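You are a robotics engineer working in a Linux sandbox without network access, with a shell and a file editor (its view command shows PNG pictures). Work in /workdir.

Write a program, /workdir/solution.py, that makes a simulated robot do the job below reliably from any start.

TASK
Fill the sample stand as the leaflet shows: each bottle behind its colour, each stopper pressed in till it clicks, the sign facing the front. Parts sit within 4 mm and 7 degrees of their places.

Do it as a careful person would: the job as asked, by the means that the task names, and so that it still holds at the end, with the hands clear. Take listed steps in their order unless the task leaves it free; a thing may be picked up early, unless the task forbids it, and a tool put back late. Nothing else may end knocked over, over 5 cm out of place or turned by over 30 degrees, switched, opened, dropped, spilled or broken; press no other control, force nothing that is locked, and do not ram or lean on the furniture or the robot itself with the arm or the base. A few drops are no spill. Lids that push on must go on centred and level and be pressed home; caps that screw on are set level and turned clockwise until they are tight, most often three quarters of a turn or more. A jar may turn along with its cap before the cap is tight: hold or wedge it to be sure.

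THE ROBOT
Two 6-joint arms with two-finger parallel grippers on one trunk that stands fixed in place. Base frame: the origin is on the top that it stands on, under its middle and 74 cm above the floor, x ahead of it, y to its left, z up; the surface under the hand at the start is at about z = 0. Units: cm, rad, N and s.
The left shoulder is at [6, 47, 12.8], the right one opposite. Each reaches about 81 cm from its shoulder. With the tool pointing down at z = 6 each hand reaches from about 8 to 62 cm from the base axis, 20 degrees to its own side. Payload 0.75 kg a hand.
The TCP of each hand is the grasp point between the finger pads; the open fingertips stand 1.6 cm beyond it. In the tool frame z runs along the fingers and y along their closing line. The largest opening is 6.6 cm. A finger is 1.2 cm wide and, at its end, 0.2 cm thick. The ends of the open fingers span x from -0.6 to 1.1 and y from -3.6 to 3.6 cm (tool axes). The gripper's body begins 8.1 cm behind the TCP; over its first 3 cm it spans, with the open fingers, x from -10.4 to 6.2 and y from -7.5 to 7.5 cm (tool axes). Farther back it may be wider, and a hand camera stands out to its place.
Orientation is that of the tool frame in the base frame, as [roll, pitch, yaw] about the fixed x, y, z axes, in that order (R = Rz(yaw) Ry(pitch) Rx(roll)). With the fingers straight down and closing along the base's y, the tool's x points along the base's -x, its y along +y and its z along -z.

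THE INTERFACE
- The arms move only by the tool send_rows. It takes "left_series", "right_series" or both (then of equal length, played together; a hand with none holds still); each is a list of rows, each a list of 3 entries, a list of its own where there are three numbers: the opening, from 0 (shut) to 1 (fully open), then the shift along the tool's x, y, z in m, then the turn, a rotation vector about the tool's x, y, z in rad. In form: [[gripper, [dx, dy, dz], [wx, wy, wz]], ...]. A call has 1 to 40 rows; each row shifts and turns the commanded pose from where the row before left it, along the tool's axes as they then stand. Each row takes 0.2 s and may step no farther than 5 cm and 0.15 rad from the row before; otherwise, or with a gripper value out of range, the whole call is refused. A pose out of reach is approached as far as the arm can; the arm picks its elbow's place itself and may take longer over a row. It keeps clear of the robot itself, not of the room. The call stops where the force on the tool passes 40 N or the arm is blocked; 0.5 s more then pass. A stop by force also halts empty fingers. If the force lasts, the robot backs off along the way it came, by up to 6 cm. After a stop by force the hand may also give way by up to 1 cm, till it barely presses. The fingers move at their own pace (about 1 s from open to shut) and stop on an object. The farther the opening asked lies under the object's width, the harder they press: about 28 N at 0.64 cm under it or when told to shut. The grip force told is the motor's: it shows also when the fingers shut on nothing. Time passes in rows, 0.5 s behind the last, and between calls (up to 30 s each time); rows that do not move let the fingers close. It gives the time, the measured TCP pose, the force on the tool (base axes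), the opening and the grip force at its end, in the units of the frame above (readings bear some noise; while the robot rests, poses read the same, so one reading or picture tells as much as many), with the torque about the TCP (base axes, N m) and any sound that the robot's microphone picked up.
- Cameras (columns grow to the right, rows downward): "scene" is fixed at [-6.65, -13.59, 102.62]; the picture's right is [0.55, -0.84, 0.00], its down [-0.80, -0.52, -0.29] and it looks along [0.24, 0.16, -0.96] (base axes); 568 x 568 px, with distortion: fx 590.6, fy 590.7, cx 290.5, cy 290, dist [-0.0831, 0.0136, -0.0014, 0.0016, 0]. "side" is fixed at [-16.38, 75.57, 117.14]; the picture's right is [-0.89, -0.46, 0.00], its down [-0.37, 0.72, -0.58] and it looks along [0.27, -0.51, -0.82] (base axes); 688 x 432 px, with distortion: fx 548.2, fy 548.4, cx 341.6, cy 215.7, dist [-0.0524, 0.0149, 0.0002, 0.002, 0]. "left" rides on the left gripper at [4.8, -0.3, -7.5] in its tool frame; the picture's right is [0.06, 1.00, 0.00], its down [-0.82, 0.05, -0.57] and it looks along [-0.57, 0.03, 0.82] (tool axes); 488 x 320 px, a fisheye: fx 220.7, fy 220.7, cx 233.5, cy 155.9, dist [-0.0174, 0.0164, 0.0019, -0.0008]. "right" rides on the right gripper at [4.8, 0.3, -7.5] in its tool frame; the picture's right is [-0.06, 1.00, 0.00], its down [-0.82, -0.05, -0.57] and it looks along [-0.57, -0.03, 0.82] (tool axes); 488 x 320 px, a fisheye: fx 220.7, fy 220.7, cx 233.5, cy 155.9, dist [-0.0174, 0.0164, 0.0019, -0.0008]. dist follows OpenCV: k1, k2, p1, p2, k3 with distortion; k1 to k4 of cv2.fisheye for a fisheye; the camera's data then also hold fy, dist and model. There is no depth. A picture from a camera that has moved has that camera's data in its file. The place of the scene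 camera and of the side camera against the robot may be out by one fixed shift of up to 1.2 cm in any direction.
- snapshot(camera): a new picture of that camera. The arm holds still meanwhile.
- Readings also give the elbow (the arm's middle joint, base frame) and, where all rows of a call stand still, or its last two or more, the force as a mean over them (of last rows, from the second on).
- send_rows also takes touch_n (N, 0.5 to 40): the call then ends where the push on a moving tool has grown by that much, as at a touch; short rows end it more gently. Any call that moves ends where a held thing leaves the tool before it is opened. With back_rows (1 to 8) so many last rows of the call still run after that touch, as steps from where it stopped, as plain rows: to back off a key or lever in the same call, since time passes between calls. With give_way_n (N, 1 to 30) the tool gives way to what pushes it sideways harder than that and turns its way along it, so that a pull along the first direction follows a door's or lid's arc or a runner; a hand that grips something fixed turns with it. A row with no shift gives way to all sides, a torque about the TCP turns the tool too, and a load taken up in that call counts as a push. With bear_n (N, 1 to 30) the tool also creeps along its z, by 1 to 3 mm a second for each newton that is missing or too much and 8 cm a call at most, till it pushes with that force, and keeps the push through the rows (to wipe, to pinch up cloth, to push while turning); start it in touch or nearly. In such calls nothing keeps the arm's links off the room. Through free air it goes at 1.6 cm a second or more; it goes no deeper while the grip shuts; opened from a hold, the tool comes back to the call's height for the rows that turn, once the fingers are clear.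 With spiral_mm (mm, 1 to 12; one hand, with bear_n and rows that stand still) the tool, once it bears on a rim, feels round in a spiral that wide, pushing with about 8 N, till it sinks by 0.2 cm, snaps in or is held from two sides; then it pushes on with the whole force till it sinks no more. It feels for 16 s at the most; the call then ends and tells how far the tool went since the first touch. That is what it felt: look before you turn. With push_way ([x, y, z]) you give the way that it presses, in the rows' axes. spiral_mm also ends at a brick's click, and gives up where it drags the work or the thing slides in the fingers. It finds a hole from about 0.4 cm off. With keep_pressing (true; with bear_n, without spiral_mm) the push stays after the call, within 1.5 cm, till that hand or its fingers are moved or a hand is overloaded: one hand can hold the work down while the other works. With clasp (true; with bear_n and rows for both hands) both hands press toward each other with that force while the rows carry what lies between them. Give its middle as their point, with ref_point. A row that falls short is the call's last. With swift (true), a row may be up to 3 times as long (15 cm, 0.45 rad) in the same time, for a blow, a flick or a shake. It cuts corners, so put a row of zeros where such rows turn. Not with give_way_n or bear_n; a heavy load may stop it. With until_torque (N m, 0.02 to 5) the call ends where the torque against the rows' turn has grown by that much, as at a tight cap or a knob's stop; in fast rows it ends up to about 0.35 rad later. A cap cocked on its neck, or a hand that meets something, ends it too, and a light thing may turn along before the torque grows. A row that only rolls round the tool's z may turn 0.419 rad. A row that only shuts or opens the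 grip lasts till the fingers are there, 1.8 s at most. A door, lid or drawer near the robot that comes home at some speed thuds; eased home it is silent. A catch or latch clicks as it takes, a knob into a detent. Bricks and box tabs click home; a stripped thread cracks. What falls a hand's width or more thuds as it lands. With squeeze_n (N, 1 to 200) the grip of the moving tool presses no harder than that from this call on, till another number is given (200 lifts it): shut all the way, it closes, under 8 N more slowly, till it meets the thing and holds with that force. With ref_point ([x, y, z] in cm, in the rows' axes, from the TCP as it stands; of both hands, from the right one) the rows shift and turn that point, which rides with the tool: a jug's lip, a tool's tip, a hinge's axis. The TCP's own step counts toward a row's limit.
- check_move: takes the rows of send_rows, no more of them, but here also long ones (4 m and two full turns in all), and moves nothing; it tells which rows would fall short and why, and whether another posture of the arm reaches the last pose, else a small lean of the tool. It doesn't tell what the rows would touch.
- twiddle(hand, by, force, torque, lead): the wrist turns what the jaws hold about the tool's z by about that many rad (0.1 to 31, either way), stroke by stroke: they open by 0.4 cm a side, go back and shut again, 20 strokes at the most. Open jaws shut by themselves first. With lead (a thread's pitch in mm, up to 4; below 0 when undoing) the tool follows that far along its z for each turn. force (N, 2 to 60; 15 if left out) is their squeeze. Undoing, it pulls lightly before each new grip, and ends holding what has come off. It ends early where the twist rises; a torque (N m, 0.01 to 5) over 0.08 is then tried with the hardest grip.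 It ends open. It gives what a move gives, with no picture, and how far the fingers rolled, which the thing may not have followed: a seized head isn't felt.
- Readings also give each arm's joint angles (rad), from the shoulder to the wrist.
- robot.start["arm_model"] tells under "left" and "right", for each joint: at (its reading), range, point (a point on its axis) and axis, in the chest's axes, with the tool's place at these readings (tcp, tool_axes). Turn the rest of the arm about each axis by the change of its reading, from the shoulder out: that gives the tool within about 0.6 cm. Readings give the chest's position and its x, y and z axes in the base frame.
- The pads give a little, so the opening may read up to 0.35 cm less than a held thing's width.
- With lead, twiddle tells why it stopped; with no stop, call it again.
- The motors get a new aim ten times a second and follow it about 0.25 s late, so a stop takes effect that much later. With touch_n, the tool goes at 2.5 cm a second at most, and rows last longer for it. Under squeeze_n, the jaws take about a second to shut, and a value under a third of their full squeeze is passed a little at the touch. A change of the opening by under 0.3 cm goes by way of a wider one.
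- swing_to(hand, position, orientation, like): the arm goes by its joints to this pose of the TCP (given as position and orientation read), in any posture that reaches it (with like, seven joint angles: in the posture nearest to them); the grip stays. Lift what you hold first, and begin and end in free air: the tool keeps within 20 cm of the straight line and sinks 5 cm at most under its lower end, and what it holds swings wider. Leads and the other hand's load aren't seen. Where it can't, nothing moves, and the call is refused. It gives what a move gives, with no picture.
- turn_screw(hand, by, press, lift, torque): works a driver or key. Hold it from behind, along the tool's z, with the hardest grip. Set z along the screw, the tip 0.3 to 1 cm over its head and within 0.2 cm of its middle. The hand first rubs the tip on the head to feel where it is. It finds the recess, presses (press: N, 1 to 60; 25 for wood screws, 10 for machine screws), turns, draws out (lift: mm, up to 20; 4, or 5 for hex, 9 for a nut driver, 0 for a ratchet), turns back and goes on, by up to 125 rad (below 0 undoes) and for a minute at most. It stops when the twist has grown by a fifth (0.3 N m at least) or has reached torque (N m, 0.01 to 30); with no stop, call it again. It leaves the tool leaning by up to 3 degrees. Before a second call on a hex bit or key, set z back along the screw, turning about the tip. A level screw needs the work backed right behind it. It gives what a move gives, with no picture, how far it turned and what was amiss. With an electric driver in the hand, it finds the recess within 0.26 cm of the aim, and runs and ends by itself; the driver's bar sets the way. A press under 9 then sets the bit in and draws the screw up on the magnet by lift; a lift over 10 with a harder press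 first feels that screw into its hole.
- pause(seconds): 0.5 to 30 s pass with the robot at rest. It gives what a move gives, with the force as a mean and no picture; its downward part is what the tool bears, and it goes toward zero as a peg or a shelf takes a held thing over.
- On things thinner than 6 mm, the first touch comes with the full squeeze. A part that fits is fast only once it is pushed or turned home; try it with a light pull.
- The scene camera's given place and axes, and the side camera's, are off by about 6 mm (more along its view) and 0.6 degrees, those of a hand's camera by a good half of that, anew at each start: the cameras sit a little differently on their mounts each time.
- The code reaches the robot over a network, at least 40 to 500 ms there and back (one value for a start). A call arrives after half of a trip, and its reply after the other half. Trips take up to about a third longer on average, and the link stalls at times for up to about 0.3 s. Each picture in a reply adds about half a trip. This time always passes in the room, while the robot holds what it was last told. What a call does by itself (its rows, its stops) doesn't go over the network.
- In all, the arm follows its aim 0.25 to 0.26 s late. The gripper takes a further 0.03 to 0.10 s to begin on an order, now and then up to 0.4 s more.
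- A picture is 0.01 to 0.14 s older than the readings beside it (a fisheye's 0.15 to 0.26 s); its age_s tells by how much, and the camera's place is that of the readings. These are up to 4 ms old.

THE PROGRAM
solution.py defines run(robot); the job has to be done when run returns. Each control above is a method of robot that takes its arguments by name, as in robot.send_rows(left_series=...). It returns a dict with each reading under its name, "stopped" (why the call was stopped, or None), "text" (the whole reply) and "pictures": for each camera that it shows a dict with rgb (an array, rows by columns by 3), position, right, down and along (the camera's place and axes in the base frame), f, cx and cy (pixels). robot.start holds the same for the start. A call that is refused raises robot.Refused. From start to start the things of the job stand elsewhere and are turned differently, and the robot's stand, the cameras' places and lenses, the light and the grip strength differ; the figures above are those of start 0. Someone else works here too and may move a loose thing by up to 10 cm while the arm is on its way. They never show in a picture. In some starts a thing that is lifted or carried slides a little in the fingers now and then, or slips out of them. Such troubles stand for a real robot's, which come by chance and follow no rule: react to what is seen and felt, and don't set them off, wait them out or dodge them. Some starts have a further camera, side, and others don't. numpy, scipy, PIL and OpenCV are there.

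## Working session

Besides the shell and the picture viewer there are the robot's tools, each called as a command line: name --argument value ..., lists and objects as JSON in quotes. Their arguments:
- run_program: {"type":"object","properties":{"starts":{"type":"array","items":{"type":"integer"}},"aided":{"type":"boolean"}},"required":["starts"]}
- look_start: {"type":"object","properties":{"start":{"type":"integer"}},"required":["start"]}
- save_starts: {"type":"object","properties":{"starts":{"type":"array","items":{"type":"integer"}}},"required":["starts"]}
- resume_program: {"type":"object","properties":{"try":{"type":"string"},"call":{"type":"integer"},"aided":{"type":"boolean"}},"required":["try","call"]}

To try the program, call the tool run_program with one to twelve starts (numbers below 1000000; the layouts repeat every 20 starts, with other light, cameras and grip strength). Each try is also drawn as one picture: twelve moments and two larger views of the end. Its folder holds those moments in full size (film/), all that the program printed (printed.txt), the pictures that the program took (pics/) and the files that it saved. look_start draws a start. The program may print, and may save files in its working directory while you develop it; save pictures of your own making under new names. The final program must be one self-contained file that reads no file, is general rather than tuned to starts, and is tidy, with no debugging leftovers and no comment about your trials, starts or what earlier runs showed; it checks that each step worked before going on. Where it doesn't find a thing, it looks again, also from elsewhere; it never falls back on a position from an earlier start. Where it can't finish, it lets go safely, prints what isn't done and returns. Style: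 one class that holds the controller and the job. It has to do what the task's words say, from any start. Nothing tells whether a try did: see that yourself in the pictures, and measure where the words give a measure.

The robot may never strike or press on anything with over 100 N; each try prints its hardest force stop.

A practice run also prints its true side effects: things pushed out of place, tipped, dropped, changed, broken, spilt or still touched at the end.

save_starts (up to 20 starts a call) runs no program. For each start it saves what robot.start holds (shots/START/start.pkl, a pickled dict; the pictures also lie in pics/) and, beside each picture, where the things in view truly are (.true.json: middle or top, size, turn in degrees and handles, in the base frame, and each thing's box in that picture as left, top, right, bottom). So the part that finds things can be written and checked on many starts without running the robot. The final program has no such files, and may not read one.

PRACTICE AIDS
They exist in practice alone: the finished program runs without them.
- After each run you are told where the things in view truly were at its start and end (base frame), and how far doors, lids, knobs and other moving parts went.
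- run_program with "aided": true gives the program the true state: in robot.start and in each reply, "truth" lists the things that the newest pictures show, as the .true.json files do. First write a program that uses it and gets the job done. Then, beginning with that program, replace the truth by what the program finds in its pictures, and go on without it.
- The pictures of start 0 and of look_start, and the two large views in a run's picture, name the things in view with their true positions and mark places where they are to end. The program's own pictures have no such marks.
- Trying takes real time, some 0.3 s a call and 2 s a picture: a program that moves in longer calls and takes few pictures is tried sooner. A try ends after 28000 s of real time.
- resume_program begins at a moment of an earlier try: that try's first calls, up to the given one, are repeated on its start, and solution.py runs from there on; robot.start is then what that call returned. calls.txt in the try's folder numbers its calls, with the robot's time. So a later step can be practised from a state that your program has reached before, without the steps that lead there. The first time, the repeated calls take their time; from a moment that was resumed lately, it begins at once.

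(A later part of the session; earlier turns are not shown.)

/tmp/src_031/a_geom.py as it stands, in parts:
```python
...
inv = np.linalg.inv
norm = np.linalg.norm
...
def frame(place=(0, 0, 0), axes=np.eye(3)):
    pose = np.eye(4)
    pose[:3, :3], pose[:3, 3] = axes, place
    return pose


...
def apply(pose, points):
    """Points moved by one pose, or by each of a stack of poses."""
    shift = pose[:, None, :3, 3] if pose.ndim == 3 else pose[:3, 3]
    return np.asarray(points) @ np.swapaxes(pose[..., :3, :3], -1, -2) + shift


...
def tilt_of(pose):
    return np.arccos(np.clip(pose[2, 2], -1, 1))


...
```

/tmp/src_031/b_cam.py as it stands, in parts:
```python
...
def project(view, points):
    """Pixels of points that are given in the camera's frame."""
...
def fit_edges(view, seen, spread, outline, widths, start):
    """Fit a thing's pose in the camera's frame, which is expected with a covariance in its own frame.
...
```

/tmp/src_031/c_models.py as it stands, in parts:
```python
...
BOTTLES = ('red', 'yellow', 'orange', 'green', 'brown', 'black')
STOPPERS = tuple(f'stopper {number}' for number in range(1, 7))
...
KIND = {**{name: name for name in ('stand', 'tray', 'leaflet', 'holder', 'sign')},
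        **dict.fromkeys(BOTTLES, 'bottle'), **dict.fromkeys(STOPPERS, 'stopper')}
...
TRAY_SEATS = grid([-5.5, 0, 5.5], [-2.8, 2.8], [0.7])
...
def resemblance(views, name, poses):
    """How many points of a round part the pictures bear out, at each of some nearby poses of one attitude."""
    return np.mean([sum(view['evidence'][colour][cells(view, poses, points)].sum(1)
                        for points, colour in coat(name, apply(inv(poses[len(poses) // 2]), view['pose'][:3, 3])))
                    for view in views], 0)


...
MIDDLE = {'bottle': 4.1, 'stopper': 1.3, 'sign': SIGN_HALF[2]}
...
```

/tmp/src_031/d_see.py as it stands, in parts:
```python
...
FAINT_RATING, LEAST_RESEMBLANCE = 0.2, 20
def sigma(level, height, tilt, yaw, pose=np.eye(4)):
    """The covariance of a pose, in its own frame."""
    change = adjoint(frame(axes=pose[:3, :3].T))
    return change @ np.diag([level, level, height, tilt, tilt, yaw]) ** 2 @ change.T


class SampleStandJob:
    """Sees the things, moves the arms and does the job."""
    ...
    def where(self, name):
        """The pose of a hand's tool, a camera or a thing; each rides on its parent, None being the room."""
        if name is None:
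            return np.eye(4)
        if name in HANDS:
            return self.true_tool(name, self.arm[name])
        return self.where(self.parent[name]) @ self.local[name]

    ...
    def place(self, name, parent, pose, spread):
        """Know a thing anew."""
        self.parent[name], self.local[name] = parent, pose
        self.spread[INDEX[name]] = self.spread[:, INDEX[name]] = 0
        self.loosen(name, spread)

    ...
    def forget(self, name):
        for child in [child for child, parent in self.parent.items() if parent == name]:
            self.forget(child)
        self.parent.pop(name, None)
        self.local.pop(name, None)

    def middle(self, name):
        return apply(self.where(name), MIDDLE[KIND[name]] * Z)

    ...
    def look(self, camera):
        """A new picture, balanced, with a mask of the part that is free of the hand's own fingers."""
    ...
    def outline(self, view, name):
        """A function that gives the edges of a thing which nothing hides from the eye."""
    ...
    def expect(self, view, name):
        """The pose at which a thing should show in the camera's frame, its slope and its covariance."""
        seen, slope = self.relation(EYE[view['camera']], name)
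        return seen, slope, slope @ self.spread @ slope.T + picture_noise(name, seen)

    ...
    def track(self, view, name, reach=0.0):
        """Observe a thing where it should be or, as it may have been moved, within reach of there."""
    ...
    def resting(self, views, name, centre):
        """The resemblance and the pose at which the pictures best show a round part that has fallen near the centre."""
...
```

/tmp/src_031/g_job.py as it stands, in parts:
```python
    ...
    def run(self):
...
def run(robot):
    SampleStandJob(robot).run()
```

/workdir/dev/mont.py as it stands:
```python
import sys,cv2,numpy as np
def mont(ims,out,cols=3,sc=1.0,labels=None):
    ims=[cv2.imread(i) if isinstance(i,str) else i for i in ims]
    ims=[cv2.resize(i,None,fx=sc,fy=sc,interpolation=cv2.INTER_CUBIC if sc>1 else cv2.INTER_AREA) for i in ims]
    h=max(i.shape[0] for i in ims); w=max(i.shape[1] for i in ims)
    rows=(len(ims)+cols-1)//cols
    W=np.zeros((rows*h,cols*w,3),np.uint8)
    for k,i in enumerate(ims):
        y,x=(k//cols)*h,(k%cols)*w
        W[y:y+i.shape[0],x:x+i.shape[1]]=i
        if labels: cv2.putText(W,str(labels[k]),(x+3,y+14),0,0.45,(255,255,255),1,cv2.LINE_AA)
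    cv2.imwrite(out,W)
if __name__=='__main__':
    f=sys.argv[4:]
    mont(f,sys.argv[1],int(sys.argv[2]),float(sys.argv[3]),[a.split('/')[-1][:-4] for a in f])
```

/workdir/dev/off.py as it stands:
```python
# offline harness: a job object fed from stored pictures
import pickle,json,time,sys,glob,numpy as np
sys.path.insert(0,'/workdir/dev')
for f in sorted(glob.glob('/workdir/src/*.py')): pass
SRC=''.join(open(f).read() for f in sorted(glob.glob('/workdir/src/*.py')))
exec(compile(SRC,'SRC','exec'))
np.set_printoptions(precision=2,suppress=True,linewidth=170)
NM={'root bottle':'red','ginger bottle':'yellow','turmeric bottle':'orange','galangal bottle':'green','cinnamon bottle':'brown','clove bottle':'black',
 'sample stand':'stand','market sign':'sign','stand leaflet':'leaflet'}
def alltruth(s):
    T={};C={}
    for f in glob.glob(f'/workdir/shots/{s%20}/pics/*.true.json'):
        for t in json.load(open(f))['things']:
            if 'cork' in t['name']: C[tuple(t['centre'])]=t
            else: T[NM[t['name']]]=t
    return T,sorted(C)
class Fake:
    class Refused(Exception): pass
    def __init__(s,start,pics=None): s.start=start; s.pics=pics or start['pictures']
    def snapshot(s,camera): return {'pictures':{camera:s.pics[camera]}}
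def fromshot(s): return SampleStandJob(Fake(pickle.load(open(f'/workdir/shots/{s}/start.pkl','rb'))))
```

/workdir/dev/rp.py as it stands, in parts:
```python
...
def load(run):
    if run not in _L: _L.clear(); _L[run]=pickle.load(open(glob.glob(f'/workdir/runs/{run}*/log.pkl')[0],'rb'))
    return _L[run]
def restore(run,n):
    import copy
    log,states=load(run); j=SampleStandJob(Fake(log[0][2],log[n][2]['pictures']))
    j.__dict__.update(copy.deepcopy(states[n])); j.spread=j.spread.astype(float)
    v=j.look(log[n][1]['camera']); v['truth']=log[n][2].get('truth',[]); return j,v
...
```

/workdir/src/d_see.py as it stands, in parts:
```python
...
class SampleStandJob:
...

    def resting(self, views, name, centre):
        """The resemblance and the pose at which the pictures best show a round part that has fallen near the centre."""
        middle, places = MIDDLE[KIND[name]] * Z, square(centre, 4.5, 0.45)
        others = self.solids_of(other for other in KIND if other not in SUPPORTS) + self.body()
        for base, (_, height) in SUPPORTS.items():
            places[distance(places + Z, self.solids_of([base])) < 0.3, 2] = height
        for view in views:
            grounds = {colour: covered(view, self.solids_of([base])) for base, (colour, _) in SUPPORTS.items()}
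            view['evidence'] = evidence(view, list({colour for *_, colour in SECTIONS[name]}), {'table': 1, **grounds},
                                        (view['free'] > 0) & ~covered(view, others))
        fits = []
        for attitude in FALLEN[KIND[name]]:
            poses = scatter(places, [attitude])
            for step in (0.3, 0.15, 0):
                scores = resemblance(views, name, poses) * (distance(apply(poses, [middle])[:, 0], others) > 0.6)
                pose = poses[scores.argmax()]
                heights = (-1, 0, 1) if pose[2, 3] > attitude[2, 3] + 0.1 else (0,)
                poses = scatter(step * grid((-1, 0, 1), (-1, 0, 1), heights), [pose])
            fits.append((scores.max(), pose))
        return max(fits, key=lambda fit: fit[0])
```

```bash
cd /workdir; sed -n 52,135p src/b_cam.py; sed -n 135,201p src/b_cam.py; cat dev/q27.py; sed -n 259,277p runs/031_start324/out.txt | cut -c1-170
```

```text
def table_gain(view, points):
    """The gain per channel that gives the table top, which most of the points show, its usual colour, or None."""
    rgb, where = cv2.blur(view['rgb'], (5, 5)).astype(float), cells(view, np.eye(4)[None], points)
    shown = rgb[where][view['free'][where] > 0]
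    if len(shown) < 40:
        return None
    red, green, blue = np.moveaxis(rgb * RGB['table'] / (np.median(shown, axis=0) + 1), -1, 0)
    teal = (green > 1.25 * red) & (blue > 1.12 * red) & (blue > 0.68 * green) & (green > 45)
    return RGB['table'] / np.median(rgb[teal], axis=0) if teal.mean() > 0.02 else None


def tint(rgb):
    """Two numbers for the hue and one, of little weight, for the brightness."""
    log = np.log(np.asarray(rgb, np.float32) + 12)
    return np.stack([log[..., 0] - log[..., 1] + 0.06, log[..., 2] - log[..., 1] + 0.1, 0.2 * log.mean(-1)], -1)


def likeness(view, colour):
    """From 0 to 1, how much each pixel looks like the named colour; a burnt-out channel may be brighter."""
    if colour not in view['likeness']:
        image, burnt, wanted = view['image'], view['burnt'], tint(RGB[colour])
        light = np.sum(image * ~burnt, -1) / (~burnt @ RGB[colour] + 1)
        shown = tint(np.maximum(image, burnt * light[..., None] * RGB[colour]))
        tolerance = 0.11 + 0.3 * norm(wanted[:2])
        view['likeness'][colour] = np.exp(-np.sum((shown - wanted) ** 2, -1) / tolerance ** 2)
    return view['likeness'][colour]


def rate(view, marks, poses):
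    """How well the picture shows coloured marks at each pose: near 1 if all match, below 0 if none.

    marks lists (points, colour, weight); a negative weight asks for any other colour."""
    total = np.zeros(len(poses))
    for points, colour, weight in marks:
        evidence = (likeness(view, colour) - 0.35) * (view['free'] > 0)
        total += weight * evidence[cells(view, poses, points)].mean(1)
    return total / sum(0.65 * weight if weight > 0 else -0.35 * weight for _, _, weight in marks)


def covered(view, solids):
    """A mask of the pixels in which the solids show."""
    mask = np.zeros_like(view['free'])
    for solid in solids:
        points = apply(inv(view['pose']), skin([solid]))
        if points[:, 2].max() > 1:
            cv2.fillConvexPoly(mask, cv2.convexHull(np.int32(project(view, points[points[:, 2] > 1]) + 0.5)), 1)
    return cv2.dilate(mask, np.ones((5, 5))) > 0


def evidence(view, colours, grounds, free):
    """For each of a thing's colours, an image that is 1 where it shows, 0 at its other colours and -1 on the ground.

    grounds gives, for each colour of the ground, the mask in which it is to be expected."""
    tints = tint(view['image'])
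    weights = np.array([mask * np.exp(-np.sum((tints - tint(RGB[colour])) ** 2, -1) / 0.04) + 1e-20
                        for colour, mask in {**dict.fromkeys(colours, 1), **grounds}.items()])
    shares = weights[:len(colours)] / weights.sum(0)
    return dict(zip(colours, (shares + shares.sum(0) - 1) * free))


def facing(poses, eye):
    """The poses, turned about their z until their x faces the eye."""
    x, y, _ = np.einsum('ni,nij->jn', eye - poses[:, :3, 3], poses[:, :3, :3])
    spin = np.tile(np.eye(4), (len(poses), 1, 1))
    spin[:, :3, :3] = Rotation.from_rotvec(np.outer(np.arctan2(y, x), Z)).as_matrix()
    return poses @ spin


def scatter(places, attitudes):
    """Every attitude (a pose) shifted to every place."""
    poses = np.repeat(np.array(attitudes)[None], len(places), 0)
    poses[:, :, :3, 3] += places[:, None]
    return poses.reshape(-1, 4, 4)


def square(centre, reach, step):
    """Places on the table round a centre; the reach may differ along x and y."""
    counts = np.round(np.broadcast_to(reach, 2) / step)
    return grid(*[middle + step * np.arange(-count, count + 1) for middle, count in zip(centre, counts)], [0])


def jostle(poses, step, angles):
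    """The poses, each shifted a step every level way and turned on the spot by each angle."""
    """The poses, each shifted a step every level way and turned on the spot by each angle."""
    turned = np.repeat(poses[None], len(angles), 0)
    turned[:, :, :3, :3] = np.array([turn(angle * Z) for angle in angles])[:, None] @ poses[:, :3, :3]
    return scatter(step * square((0, 0), 1, 1), turned.reshape(-1, 4, 4))


def edges(points, along, outward, step, purity=0.6, weight=1.0):
    """Rows of place, direction, outward direction, outward step of colour, purity and weight.

    The purity is how closely the step in the picture has to match."""
    points = np.asarray(points, float)
    parts = [np.broadcast_to(part, points.shape) for part in (points, along, outward, unit(np.array(step, float)))]
    return np.c_[np.hstack(parts), np.full(len(points), purity), np.full(len(points), weight)]


def seek_edges(view, seen, model, width):
    """For each edge point in sight, the matching colour step within width pixels, if any."""
    place = project(view, apply(seen, model[:, :3]))
    along = project(view, apply(seen, model[:, :3] + 0.01 * model[:, 3:6])) - place
    outward = project(view, apply(seen, model[:, :3] + 0.01 * model[:, 6:9])) - place
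    normal = unit(np.c_[along[:, 1], -along[:, 0]])
    normal *= np.where(np.sum(normal * outward, 1) < 0, -1, 1)[:, None]
    steps = np.arange(-width - 1, width + 1.01, 0.5)
    track = place[:, None] + steps[None, :, None] * normal[:, None]
    free = sample(view['free'], track) > 250
    profile = sample(view['image'], track)
    slope = profile[:, 2:] - profile[:, :-2]
    match = np.einsum('nsc,nc->ns', slope, model[:, 9:12])
    match = np.where(match > model[:, 12:13] * norm(slope, axis=2), match, 0.3 * match)
    peak = (match[:, 1:-1] >= match[:, 2:]) & (match[:, 1:-1] > match[:, :-2]) & free[:, :-4] & free[:, 4:]
    rank = peak * np.sqrt(np.maximum(match[:, 1:-1], 0)) * np.exp(-0.5 * (steps[2:-2] / width) ** 2)
    rows, k = np.arange(len(model)), rank.argmax(1)
    a, b, c = match[rows, k], match[rows, k + 1], match[rows, k + 2]
    offset = steps[k + 2] + 0.25 * (a - c) / np.minimum(a - 2 * b + c, -1e-6)
    visible = free[:, len(steps) // 2]
    return visible, visible & peak[rows, k] & (b > 2), place + offset[:, None] * normal, normal


def fit_edges(view, seen, spread, outline, widths, start):
    """Fit a thing's pose in the camera's frame, which is expected with a covariance in its own frame.

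    outline(eye) gives the edges that show from the eye; they are sought round the pose start.
    Returns how many edge points fit, their share of those in sight, the pose and its covariance."""
    prior, x = inv(spread), untwist(inv(seen) @ start)
    for width in widths:
        pose = seen @ twist(x)
        model = outline(inv(pose)[:3, 3])
        if len(model) < 8:
            return 0, 0.0, seen, spread
        visible, found, target, normal = seek_edges(view, pose, model, width)
        if found.sum() < 8:
            return 0, 0.0, seen, spread
        points, target, normal = model[found, :3], target[found], normal[found]
        for _ in range(3):
            local = apply(seen @ twist(x), points)
            place = project(view, local)
            miss = np.sum((place - target) * normal, 1)
            slope = np.stack([np.sum((project(view, local + 1e-3 * d) - place) * normal, 1)
                              for d in seen[:3, :3].T], 1) * 1e3
            jacobian = np.c_[slope, np.cross(points @ turn(x[3:]).T, slope)]
            weight = model[found, 13] / (1 + (miss / (0.22 * width)) ** 2) / (0.25 * width ** 2)
            information = jacobian.T @ (jacobian * weight[:, None]) + prior
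            x = x - np.linalg.solve(information, jacobian.T @ (weight * miss) + prior @ x)
    good = int(np.sum(abs(miss) < np.maximum(1, 0.05 * norm(slope, axis=1))))
    return good, good / visible.sum(), seen @ twist(x), inv(information)


# resting on stored hand views
exec(open('/workdir/dev/rp.py').read().split("if __name__")[0])
D=pickle.load(open('/tmp/loose.pkl','rb'))
for k,V in D.items():
    if (sys.argv[1]=='cork')==(k[1] in BOTTLES): continue
    run,name=k[:2]; t=V[0]['t']; views=[]; t0=time.time()
    for x in V[:3]: j,v=restore(run,x['n']); views.append(v)
    if 'tray' not in j.local: continue
    c=np.array(t['centre'])
    for m in list(PARTS):
        if m in j.local and (m==name and m in BOTTLES or KIND[m]==KIND[name] and norm(j.middle(m)-c)<3): j.forget(m)
    s,p=j.resting(views,name,c+(1,1,0)); mid=apply(p,MIDDLE[KIND[name]]*Z)
    j.place(name,None,p,sigma(0.2, 0.2 if c[2] > 2.2 else 0.05, 0.02, 0.08, p)); ok=[j.track(v,name) for v in views[-1:]]
    print(run[-2:],name,len(views),c,t['tilt'],'got',int(np.degrees(tilt_of(p))),f'{s:.0f}','err',mid-c,ok,j.middle(name)-c,int(np.degrees(tilt_of(j.where(name)))),end=' ')
    # false score: part masked out
    other=next(m for m in (STOPPERS if name in STOPPERS else BOTTLES)[::-1] if m!=name); j.forget(other)
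    s2,p2=j.resting(views,other,c+(1,1,0)); print(f'false {s2:.0f}',f'{time.time()-t0:.0f}s',flush=True)
[259] SEEK stopper 1 t=558.6
[261]    LOOSE cork stopper [30.6 -13.9 5.3] 0
[261]       search stand 0.57 [35.91 -0.53 47.88]
[261]     s stand ok 285/0.91 286/0.91 d=0.01   err [-1.34 0.7 -0.0] tilt 0.1/0 dyaw -0.1
[261]       search tray 0.85 [31.9 -31.39 89.01]
[261]       search stopper 1 0.25 [33.29 -15.98 148.57]
[261]       search stopper 1 0.25 [35.22 -13.92 147.14]
[261]       search stopper 1 0.25 [49.16 1.53 145.7]
[261]       search stopper 1 0.25 [33.5 -16.06 147.82]
[261]       search stopper 1 0.22 [38.81 -27.31 153.55]
[261]       search stopper 1 0.21 [26.17 -40.12 55.02]
[261]       search stopper 1 0.58 [34.77 -12.01 180.0]
[261]       search stopper 1 0.55 [36.32 -9.96 88.57]
[261]       search stopper 1 0.55 [41.71 -4.26 -175.02]
[267]   RESTING stopper 1 near [32.18 -15.3 1.35] 3 views score 23.89 [29.45 -13.14 4.9 90.0 -105.0]
[267]      true cork stopper [30.6 -13.9 5.3] 0 -109.0
[267]     r stopper 1 FAIL 13/0.39 d=0.00   err [-1.15 0.76 -0.4] tilt 90.0/0
[269]     r stopper 1 FAIL 12/0.41 d=0.00   err [-1.15 0.76 -0.4] tilt 90.0/0
[276]   RESTING stopper 1 near [48.09 2.26 1.35] 3 views score 13.66 [45.99 6.01 4.85 180.0 0.0]
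```

```bash
cd /workdir; cat > dev/ex.py <<'E'
# ex.py run:idx ... : crops of the three examine views that end at idx
exec(open('/workdir/dev/rp.py').read().split("if __name__")[0])
ims=[];lab=[]
for a in sys.argv[1:]:
    run,n,*p=a.split(':'); log,states=load(run); ks=[k for k in sorted(states) if k<=int(n)][-3:]
    for k in ks:
        j,v=restore(run,k); c=np.int32(project(v,apply(inv(v['pose']),np.array(list(map(float,p[0].split(',')))))))
        im=np.clip(v['image']*1.1,0,255).astype(np.uint8)[...,::-1]; im=cv2.copyMakeBorder(im,50,50,50,50,0)[c[1]:c[1]+100,c[0]:c[0]+100]
        ims.append(cv2.resize(im,None,fx=4,fy=4,interpolation=cv2.INTER_CUBIC)); lab.append(f'{run[-3:]}/{k}')
mont(ims,'/workdir/v/a.png',3,1.0,lab)
E
python dev/ex.py 031_start324:267:30.6,-13.9,5.3 031_start322:248:30,-36,2
```

```text
(no output)
```

View /workdir/v/a.png

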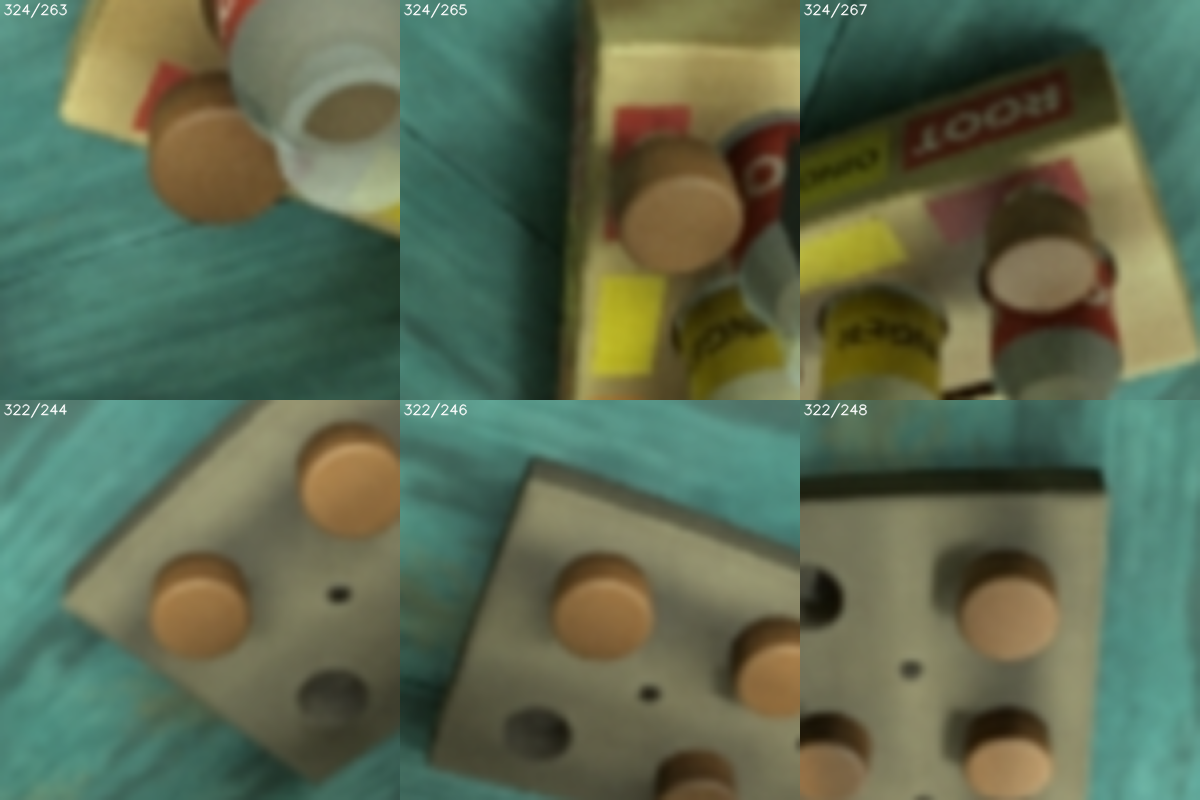

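```bash
cd /workdir; cat > dev/rset.py <<'E'
# collect all RESTING events with truth into /tmp/rset.pkl
exec(open('/workdir/dev/rp.py').read().split("if __name__")[0])
import re,copy
NM={'root bottle':'red','ginger bottle':'yellow','turmeric bottle':'orange','galangal bottle':'green','cinnamon bottle':'brown','clove bottle':'black'}
E=[]
for f in sorted(glob.glob('/workdir/runs/0[23]*/out.txt')):
    run=f.split('/')[3]; ev=re.findall(r'\[(\d+)\]   RESTING (.*?) near \[(.*?)\] (\d) views',open(f).read())
    if not ev: continue
    log,states=load(run); neg=0; seen=[]
    for n,name,c,nv in ev:
        n=int(n); c=np.array(list(map(float,c.split()))); ks=[k for k in sorted(states) if k<=n][-int(nv):]
        try: j,v=restore(run,ks[-1])
        except Exception as e: print(run,'skip',e); break
        T=[t for k in ks for t in log[k][2].get('truth',[])]
        st=[t for k in sorted(states) if k<=n for t in log[k][2].get('truth',[]) if t['name']=='sample stand']
        if not st or 'tray' not in j.local: continue
        off=np.r_[j.where('stand')[:2,3]-st[-1]['centre'][:2],0]
        if name in BOTTLES: C=[t for t in T if NM.get(t['name'])==name]
        else: C=[t for t in T if 'cork' in t['name'] and all(norm(j.middle(m)-off-t['centre'])>1.5 for m in STOPPERS if m in j.local)]
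        C=[t for t in C if abs(np.add(t['centre'],off)-c)[:2].max()<5]
        t=dict(C[-1],centre=np.add(C[-1]['centre'],off)) if C else None
        if t is None:
            neg+=1
            if neg>6: continue
        else:
            if sum(norm(t['centre']-s)<0.3 for s in seen)>=3: continue
            seen.append(t['centre'])
        E.append(dict(run=run,n=n,name=name,c=c,t=t,start=log[0][2],states=[states[k] for k in ks],pics=[log[k][2]['pictures'] for k in ks],cam=log[ks[-1]][1]['camera']))
    print(run,len(E),flush=True)
pickle.dump(E,open('/tmp/rset.pkl','wb'))
import collections; print(collections.Counter((KIND[e['name']],e['t'] and (round(e['t']['tilt']/30)*30,round(e['t']['centre'][2]))) for e in E))
E
python dev/rset.py; cat dev/off.py
```

```text
030_start312 15
030_start313 29
030_start314 34
030_start315 37
030_start316 59
030_start317 63
030_start318 74
030_start319 85
031_start322 89
031_start323 101
031_start324 111
031_start325 119
031_start326 120
031_start327 124
Counter({('bottle', (90, 2)): 43, ('stopper', None): 22, ('bottle', None): 22, ('stopper', (90, 1)): 13, ('stopper', (60, 1)): 8, ('stopper', (0, 1)): 4, ('stopper', (0, 5)): 3, ('stopper', (180, 1)): 2, ('bottle', (0, 4)): 2, ('stopper', (60, 3)): 1, ('bottle', (90, 6)): 1, ('stopper', (0, 2)): 1, ('stopper', (0, 3)): 1, ('bottle', (0, 8)): 1})
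# offline harness: a job object fed from stored pictures
import pickle,json,time,sys,glob,numpy as np
sys.path.insert(0,'/workdir/dev')
for f in sorted(glob.glob('/workdir/src/*.py')): pass
SRC=''.join(open(f).read() for f in sorted(glob.glob('/workdir/src/*.py')))
exec(compile(SRC,'SRC','exec'))
np.set_printoptions(precision=2,suppress=True,linewidth=170)
NM={'root bottle':'red','ginger bottle':'yellow','turmeric bottle':'orange','galangal bottle':'green','cinnamon bottle':'brown','clove bottle':'black',
 'sample stand':'stand','market sign':'sign','stand leaflet':'leaflet'}
def alltruth(s):
    T={};C={}
    for f in glob.glob(f'/workdir/shots/{s%20}/pics/*.true.json'):
        for t in json.load(open(f))['things']:
            if 'cork' in t['name']: C[tuple(t['centre'])]=t
            else: T[NM[t['name']]]=t
    return T,sorted(C)
class Fake:
    class Refused(Exception): pass
    def __init__(s,start,pics=None): s.start=start; s.pics=pics or start['pictures']
    def snapshot(s,camera): return {'pictures':{camera:s.pics[camera]}}
def fromshot(s): return SampleStandJob(Fake(pickle.load(open(f'/workdir/shots/{s}/start.pkl','rb'))))
```

```bash
cd /workdir; cat > dev/rtest.py <<'E'
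import os; os.environ['OMP_NUM_THREADS']=os.environ['OPENBLAS_NUM_THREADS']='1'
exec(open('/workdir/dev/off.py').read())
import copy
E=pickle.load(open('/tmp/rset.pkl','rb'))
def setup(e):
    views=[]
    for st,p in zip(e['states'],e['pics']):
        j=SampleStandJob(Fake(e['start'],p)); j.__dict__.update(copy.deepcopy(st)); j.spread=j.spread.astype(float); j.forget(e['name']); views.append(j.look(e['cam']))
    return j,views
if __name__=='__main__' and len(sys.argv)>1:
  kind=sys.argv[1]; part,parts=map(int,sys.argv[2].split('/')) if len(sys.argv)>2 else (0,1)
  for i,e in enumerate(E):
    if KIND[e['name']]!=kind or i%parts!=part: continue
    j,views=setup(e); t0=time.time(); name=e['name']; t=e['t']
    s,p=j.resting(views,name,e['c']); o=f"{i:3d} {e['run'][-3:]}/{e['n']:<4d}"+(f" true {t['tilt']:3.0f} z{t['centre'][2]:.1f}" if t else ' none         ')
    if p is None: print(o,'-> nothing',s); continue
    mid=apply(p,MIDDLE[kind]*Z); j.place(name,None,p,sigma(0.2,0.1,0.02,0.08,p)); ok=j.track(views[-1],name)
    o+=f" got {np.degrees(tilt_of(p)):3.0f} z{mid[2]:.1f} s{s:4.0f} {ok}"
    if t: o+=f" err {norm(mid-t['centre']):.2f} {norm(j.middle(name)-t['centre']):.2f}"+(' BAD' if abs(np.degrees(tilt_of(p))-t['tilt'])>20 or norm(mid-t['centre'])>0.8 or s<LEAST_RESEMBLANCE else '')
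    elif s>LEAST_RESEMBLANCE and ok: o+=' BAD'
    print(o,f'{time.time()-t0:.0f}s',flush=True)
E
cat > dev/rt.sh <<'E'
cd /workdir; (python dev/rtest.py $1 0/2 > /tmp/r0.txt 2>&1 & python dev/rtest.py $1 1/2 > /tmp/r1.txt 2>&1; wait); sort -n /tmp/r0.txt /tmp/r1.txt
E
bash dev/rt.sh stopper; bash dev/rt.sh bottle | grep "BAD\|False" | grep -v "none"
```

```text
  8 312/792  true  91 z1.4 got  90 z1.4 s 114 True err 0.05 0.11 2s
  9 312/861  none          got  90 z1.4 s  34 False 2s
 10 312/867  none          got  90 z1.4 s  35 False 2s
 11 312/876  none          got  90 z1.4 s  35 False 3s
 12 312/885  none          got  90 z1.4 s  34 False 2s
 13 312/894  none          got  90 z1.4 s  32 False 2s
 14 312/903  none          got  90 z1.4 s  30 False 3s
 25 313/529  true  91 z1.4 got  90 z1.3 s 128 True err 0.13 0.13 2s
 26 313/734  true   0 z1.3 got   0 z1.3 s 129 True err 0.12 0.09 3s
 27 313/779  true   0 z1.3 got   0 z1.3 s 101 True err 0.15 0.10 2s
 28 313/832  true  91 z1.3 got  90 z1.4 s 111 True err 0.13 0.15 3s
 29 314/206  true 180 z1.3 got 180 z1.3 s 105 True err 0.22 0.22 3s
 30 314/233  true  91 z1.4 got  90 z1.4 s  81 True err 0.21 0.16 2s
 31 314/311  true  91 z1.4 got  90 z1.4 s  82 True err 0.20 0.19 2s
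 32 314/422  true 180 z1.3 got 180 z1.3 s 107 True err 0.16 0.17 2s
 33 314/448  true  91 z1.3 got  90 z1.4 s 104 True err 0.11 0.08 2s
 35 315/345  true   0 z1.3 got   0 z1.3 s  89 True err 0.11 0.12 3s
 36 315/389  true   0 z1.3 got   0 z1.3 s 105 True err 0.18 0.17 2s
 42 316/343  true  91 z1.4 got  90 z1.4 s 119 True err 0.07 0.11 2s
 43 316/349  true  91 z1.4 got  90 z1.4 s 118 True err 0.15 0.13 2s
 44 316/361  none          got  59 z1.4 s  37 True BAD 2s
 45 316/432  true  91 z1.3 got  90 z1.4 s 102 True err 0.27 0.27 3s
 46 316/794  true  58 z1.3 got  90 z1.4 s  90 True err 0.09 0.14 BAD 2s
 47 316/800  true  58 z1.3 got  59 z1.4 s  89 True err 0.17 0.12 2s
 48 316/812  none          got  59 z1.4 s -15 False 2s
 49 316/820  true  58 z1.3 got  90 z1.4 s  88 True err 0.10 0.10 BAD 2s
 50 316/838  none          got  59 z1.4 s -17 False 2s
 51 316/864  none          got  59 z1.4 s  -9 False 2s
 52 316/890  none          got  59 z1.4 s  -8 False 3s
 53 316/916  none          got  59 z5.9 s  -3 False 3s
 54 316/1117 true  58 z1.3 got  59 z1.4 s  98 True err 0.15 0.14 3s
 55 316/1349 true  60 z1.3 got  90 z1.4 s  80 False err 0.09 0.09 BAD 3s
 56 316/1369 true  60 z1.3 got  59 z1.4 s  65 True err 0.24 0.22 3s
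 57 316/1375 true  60 z1.3 got  90 z1.4 s  61 False err 0.18 0.18 BAD 3s
 58 316/1384 true  60 z1.3 got  90 z1.4 s  61 False err 0.20 0.20 BAD 2s
 60 317/292  none          got   0 z1.3 s   0 False 3s
 61 317/299  none          got   0 z1.3 s  -0 False 2s
 62 317/306  true  46 z2.6 got  59 z2.5 s  81 True err 0.20 0.18 3s
 85 322/222  none          got   0 z1.3 s  -0 True 3s
 86 322/229  none          got  90 z1.4 s  79 False 2s
 87 322/239  none          got 180 z1.3 s  72 False 2s
 88 322/248  true   0 z2.0 got  59 z2.4 s  87 True err 0.48 0.46 BAD 2s
 98 323/393  none          got   0 z1.3 s  -0 False 3s
 99 323/399  none          got   0 z1.3 s   0 False 2s
100 323/411  true   0 z3.1 got   0 z3.0 s  95 True err 0.32 0.29 3s
105 324/267  true   0 z5.3 got  59 z5.0 s  24 False err 0.39 0.39 BAD 3s
106 324/276  none          got 180 z4.8 s  14 False 3s
107 324/283  none          got   0 z2.2 s  -0 False 3s
108 324/289  none          got   0 z2.2 s  -0 False 3s
109 324/295  true   0 z5.3 got  90 z4.9 s  26 False err 0.46 0.46 BAD 3s
110 324/551  true   0 z5.3 got  90 z4.9 s  25 False err 0.46 0.46 BAD 3s
120 327/318  true  91 z1.4 got  90 z1.4 s 113 True err 0.06 0.06 3s
121 327/324  true  91 z1.4 got  90 z1.4 s 117 True err 0.10 0.11 3s
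122 327/336  true  91 z1.4 got  90 z1.4 s 102 True err 0.16 0.14 2s
123 327/360  true  91 z1.3 got  90 z1.4 s  97 True err 0.39 0.32 3s
```

```bash
cd /workdir; cat > /tmp/b.py <<'E'
import sys; part=int(sys.argv[1]); sys.argv=sys.argv[:1]
exec(open('/workdir/dev/rtest.py').read())
import inspect
src=SRC[SRC.index('    def resting('):]; src=src[:src.index('        return max(fits')]+'        return fits\n'
import textwrap; exec(textwrap.dedent(src))
for i,e in enumerate(E):
    if KIND[e['name']]!='stopper' or i%2!=part or not(e['t'] or i in (9,44,86,87)): continue
    j,views=setup(e); name=e['name']; t=e['t']; fits=resting(j,views,name,e['c'])
    H=[fits[0],fits[1],max(fits[2:26],key=lambda f:f[0]),max(fits[26:],key=lambda f:f[0])]
    seats=[j.where('tray')@frame(s) for s in TRAY_SEATS]; s=min(seats,key=lambda p:norm(p[:2,3]-fits[0][1][:2,3]))
    if norm(s[:2,3]-fits[0][1][:2,3])<1: H.append((resemblance(views,name,s[None])[0],s))
    o=f"{i:3d} "+(f"true {t['tilt']:3.0f} z{t['centre'][2]:.1f}" if t else 'none         ')
    for sc,p in H:
        j.place(name,None,p,sigma(0.15,0.1,0.05,0.08,p)); g=[]
        for v in views:
            v['guess']=p; seen,_,sp=j.expect(v,name); r=fit_edges(v,seen,sp,j.outline(v,name),(3,2,2),seen); g.append(r[:2])
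        o+=f" | {sc:4.0f} e{sum(a for a,b in g):3d} {np.mean([b for a,b in g]):.2f}"+(f" d{norm(apply(p,1.3*Z)-t['centre']):.1f}" if t else '     ')
    print(o,flush=True)
E
(python /tmp/b.py 0 > /tmp/r0.txt 2>&1 & python /tmp/b.py 1 > /tmp/r1.txt 2>&1; wait); echo "cols: up | inverted | 90 | 59 | seat"; sort -n /tmp/r0.txt /tmp/r1.txt
```

```text
cols: up | inverted | 90 | 59 | seat
  8 true  91 z1.4 |   81 e 37 0.31 d0.4 |   61 e 47 0.39 d0.2 |  114 e 49 0.41 d0.1 |   92 e 39 0.33 d0.1
  9 none          |    1 e  9 0.07      |   -0 e  6 0.06      |   34 e  7 0.06      |   28 e 18 0.19     
 25 true  91 z1.4 |   93 e 33 0.28 d0.5 |   76 e 37 0.31 d0.3 |  128 e 56 0.47 d0.1 |  102 e 31 0.26 d0.1
 26 true   0 z1.3 |  129 e 87 0.72 d0.1 |   54 e 48 0.40 d0.5 |  111 e 34 0.29 d0.5 |  126 e 75 0.62 d0.4
 27 true   0 z1.3 |  101 e 89 0.74 d0.1 |   44 e 40 0.33 d0.5 |   86 e 35 0.29 d0.5 |   98 e 59 0.49 d0.4
 28 true  91 z1.3 |   64 e 38 0.32 d0.3 |   78 e 55 0.46 d0.3 |  111 e 64 0.53 d0.1 |   81 e 45 0.38 d0.2
 29 true 180 z1.3 |   11 e 53 0.44 d0.3 |  105 e 47 0.39 d0.2 |   43 e 35 0.29 d0.3 |   22 e 45 0.38 d0.3
 30 true  91 z1.4 |   58 e 52 0.43 d0.2 |   43 e 38 0.32 d0.4 |   81 e 54 0.45 d0.2 |   62 e 55 0.46 d0.1
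 31 true  91 z1.4 |   42 e 43 0.36 d0.4 |   22 e 45 0.38 d0.6 |   82 e 70 0.58 d0.2 |   62 e 38 0.32 d0.3
 32 true 180 z1.3 |   11 e 59 0.49 d0.1 |  107 e 64 0.53 d0.2 |   49 e 28 0.25 d0.2 |   27 e 39 0.33 d0.3
 33 true  91 z1.3 |   70 e 63 0.53 d0.6 |   68 e 54 0.45 d0.2 |  104 e 58 0.48 d0.1 |   83 e 56 0.47 d0.2
 35 true   0 z1.3 |   89 e 67 0.56 d0.1 |   42 e 28 0.23 d0.6 |   74 e 50 0.42 d0.6 |   83 e 43 0.36 d0.4
 36 true   0 z1.3 |  105 e 58 0.48 d0.2 |   45 e 35 0.29 d0.6 |   90 e 37 0.31 d0.6 |   98 e 49 0.41 d0.6
 42 true  91 z1.4 |   91 e 19 0.16 d0.4 |   74 e 23 0.19 d0.3 |  119 e 51 0.43 d0.1 |   98 e 23 0.19 d0.1
 43 true  91 z1.4 |   88 e 32 0.27 d0.4 |   71 e 63 0.53 d0.1 |  118 e 61 0.51 d0.1 |   97 e 37 0.31 d0.1
 44 none          |    7 e 28 0.23      |  -53 e 16 0.13      |   27 e 23 0.19      |   37 e 19 0.16     
 45 true  91 z1.3 |   53 e 56 0.47 d0.3 |   46 e 50 0.42 d0.7 |  102 e 61 0.54 d0.3 |   81 e 81 0.67 d0.3
 46 true  58 z1.3 |   71 e 46 0.38 d0.4 |   54 e 37 0.33 d0.4 |   90 e 55 0.46 d0.1 |   90 e 76 0.63 d0.2
 47 true  58 z1.3 |   71 e 61 0.51 d0.4 |   52 e 58 0.48 d0.2 |   89 e 54 0.45 d0.1 |   89 e 67 0.56 d0.2
 49 true  58 z1.3 |   70 e 56 0.47 d0.4 |   54 e 58 0.48 d0.2 |   88 e 59 0.49 d0.1 |   86 e 79 0.66 d0.2
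 54 true  58 z1.3 |   54 e 49 0.41 d0.1 |   38 e 39 0.33 d0.3 |   82 e 53 0.44 d0.1 |   98 e 50 0.44 d0.2
 55 true  60 z1.3 |   66 e 48 0.50 d0.5 |   53 e 34 0.40 d0.2 |   80 e 35 0.38 d0.1 |   78 e 54 0.53 d0.2
 56 true  60 z1.3 |   53 e 17 0.20 d0.3 |   34 e 19 0.28 d0.1 |   64 e 22 0.25 d0.3 |   65 e 26 0.32 d0.2
 57 true  60 z1.3 |   51 e 28 0.37 d0.3 |   37 e 36 0.63 d0.2 |   61 e 24 0.33 d0.2 |   60 e 29 0.37 d0.2
 58 true  60 z1.3 |   48 e 34 0.44 d0.4 |   36 e 34 0.60 d0.1 |   61 e 26 0.36 d0.2 |   60 e 37 0.44 d0.5
 62 true  46 z2.6 |   79 e 29 0.24 d0.6 |   40 e 25 0.21 d0.7 |   73 e 21 0.21 d0.4 |   81 e 35 0.29 d0.2 |   66 e 27 0.23 d0.7
 86 none          |   29 e  0 0.00      |   77 e  8 0.07      |   79 e  0 0.00      |   62 e  7 0.06     
 87 none          |    5 e  0 0.00      |   72 e  8 0.10      |   63 e  9 0.07      |   45 e  0 0.00     
 88 true   0 z2.0 |   83 e110 0.92 d0.3 |   60 e 76 0.63 d1.0 |   86 e 35 0.31 d0.6 |   87 e103 0.86 d0.5 |   90 e 74 0.62 d0.1
100 true   0 z3.1 |   95 e 58 0.48 d0.3 |   41 e 45 0.43 d0.4 |   76 e 30 0.28 d0.5 |   91 e 45 0.38 d0.3
105 true   0 z5.3 |   21 e 25 0.21 d0.5 |   14 e  0 0.00 d1.8 |   24 e 30 0.27 d0.3 |   24 e 26 0.22 d0.4
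109 true   0 z5.3 |   20 e 34 0.28 d0.6 |   13 e  7 0.11 d0.5 |   26 e 25 0.24 d0.5 |   23 e 22 0.18 d0.4
110 true   0 z5.3 |   21 e 12 0.10 d0.6 |   13 e 29 0.26 d0.3 |   25 e 16 0.15 d0.5 |   24 e 13 0.11 d0.6
120 true  91 z1.4 |   67 e 36 0.30 d0.6 |   61 e 42 0.35 d0.2 |  113 e 54 0.45 d0.1 |   87 e 39 0.33 d0.1
121 true  91 z1.4 |   72 e 41 0.34 d0.4 |   61 e 38 0.32 d0.1 |  117 e 56 0.47 d0.1 |   86 e 52 0.43 d0.1
122 true  91 z1.4 |   60 e 30 0.25 d0.4 |   43 e 22 0.18 d0.1 |  102 e 29 0.24 d0.2 |   82 e 25 0.21 d0.2
123 true  91 z1.3 |   64 e 45 0.38 d0.1 |   60 e 43 0.36 d0.4 |   97 e 50 0.42 d0.4 |   73 e 52 0.43 d0.4
```

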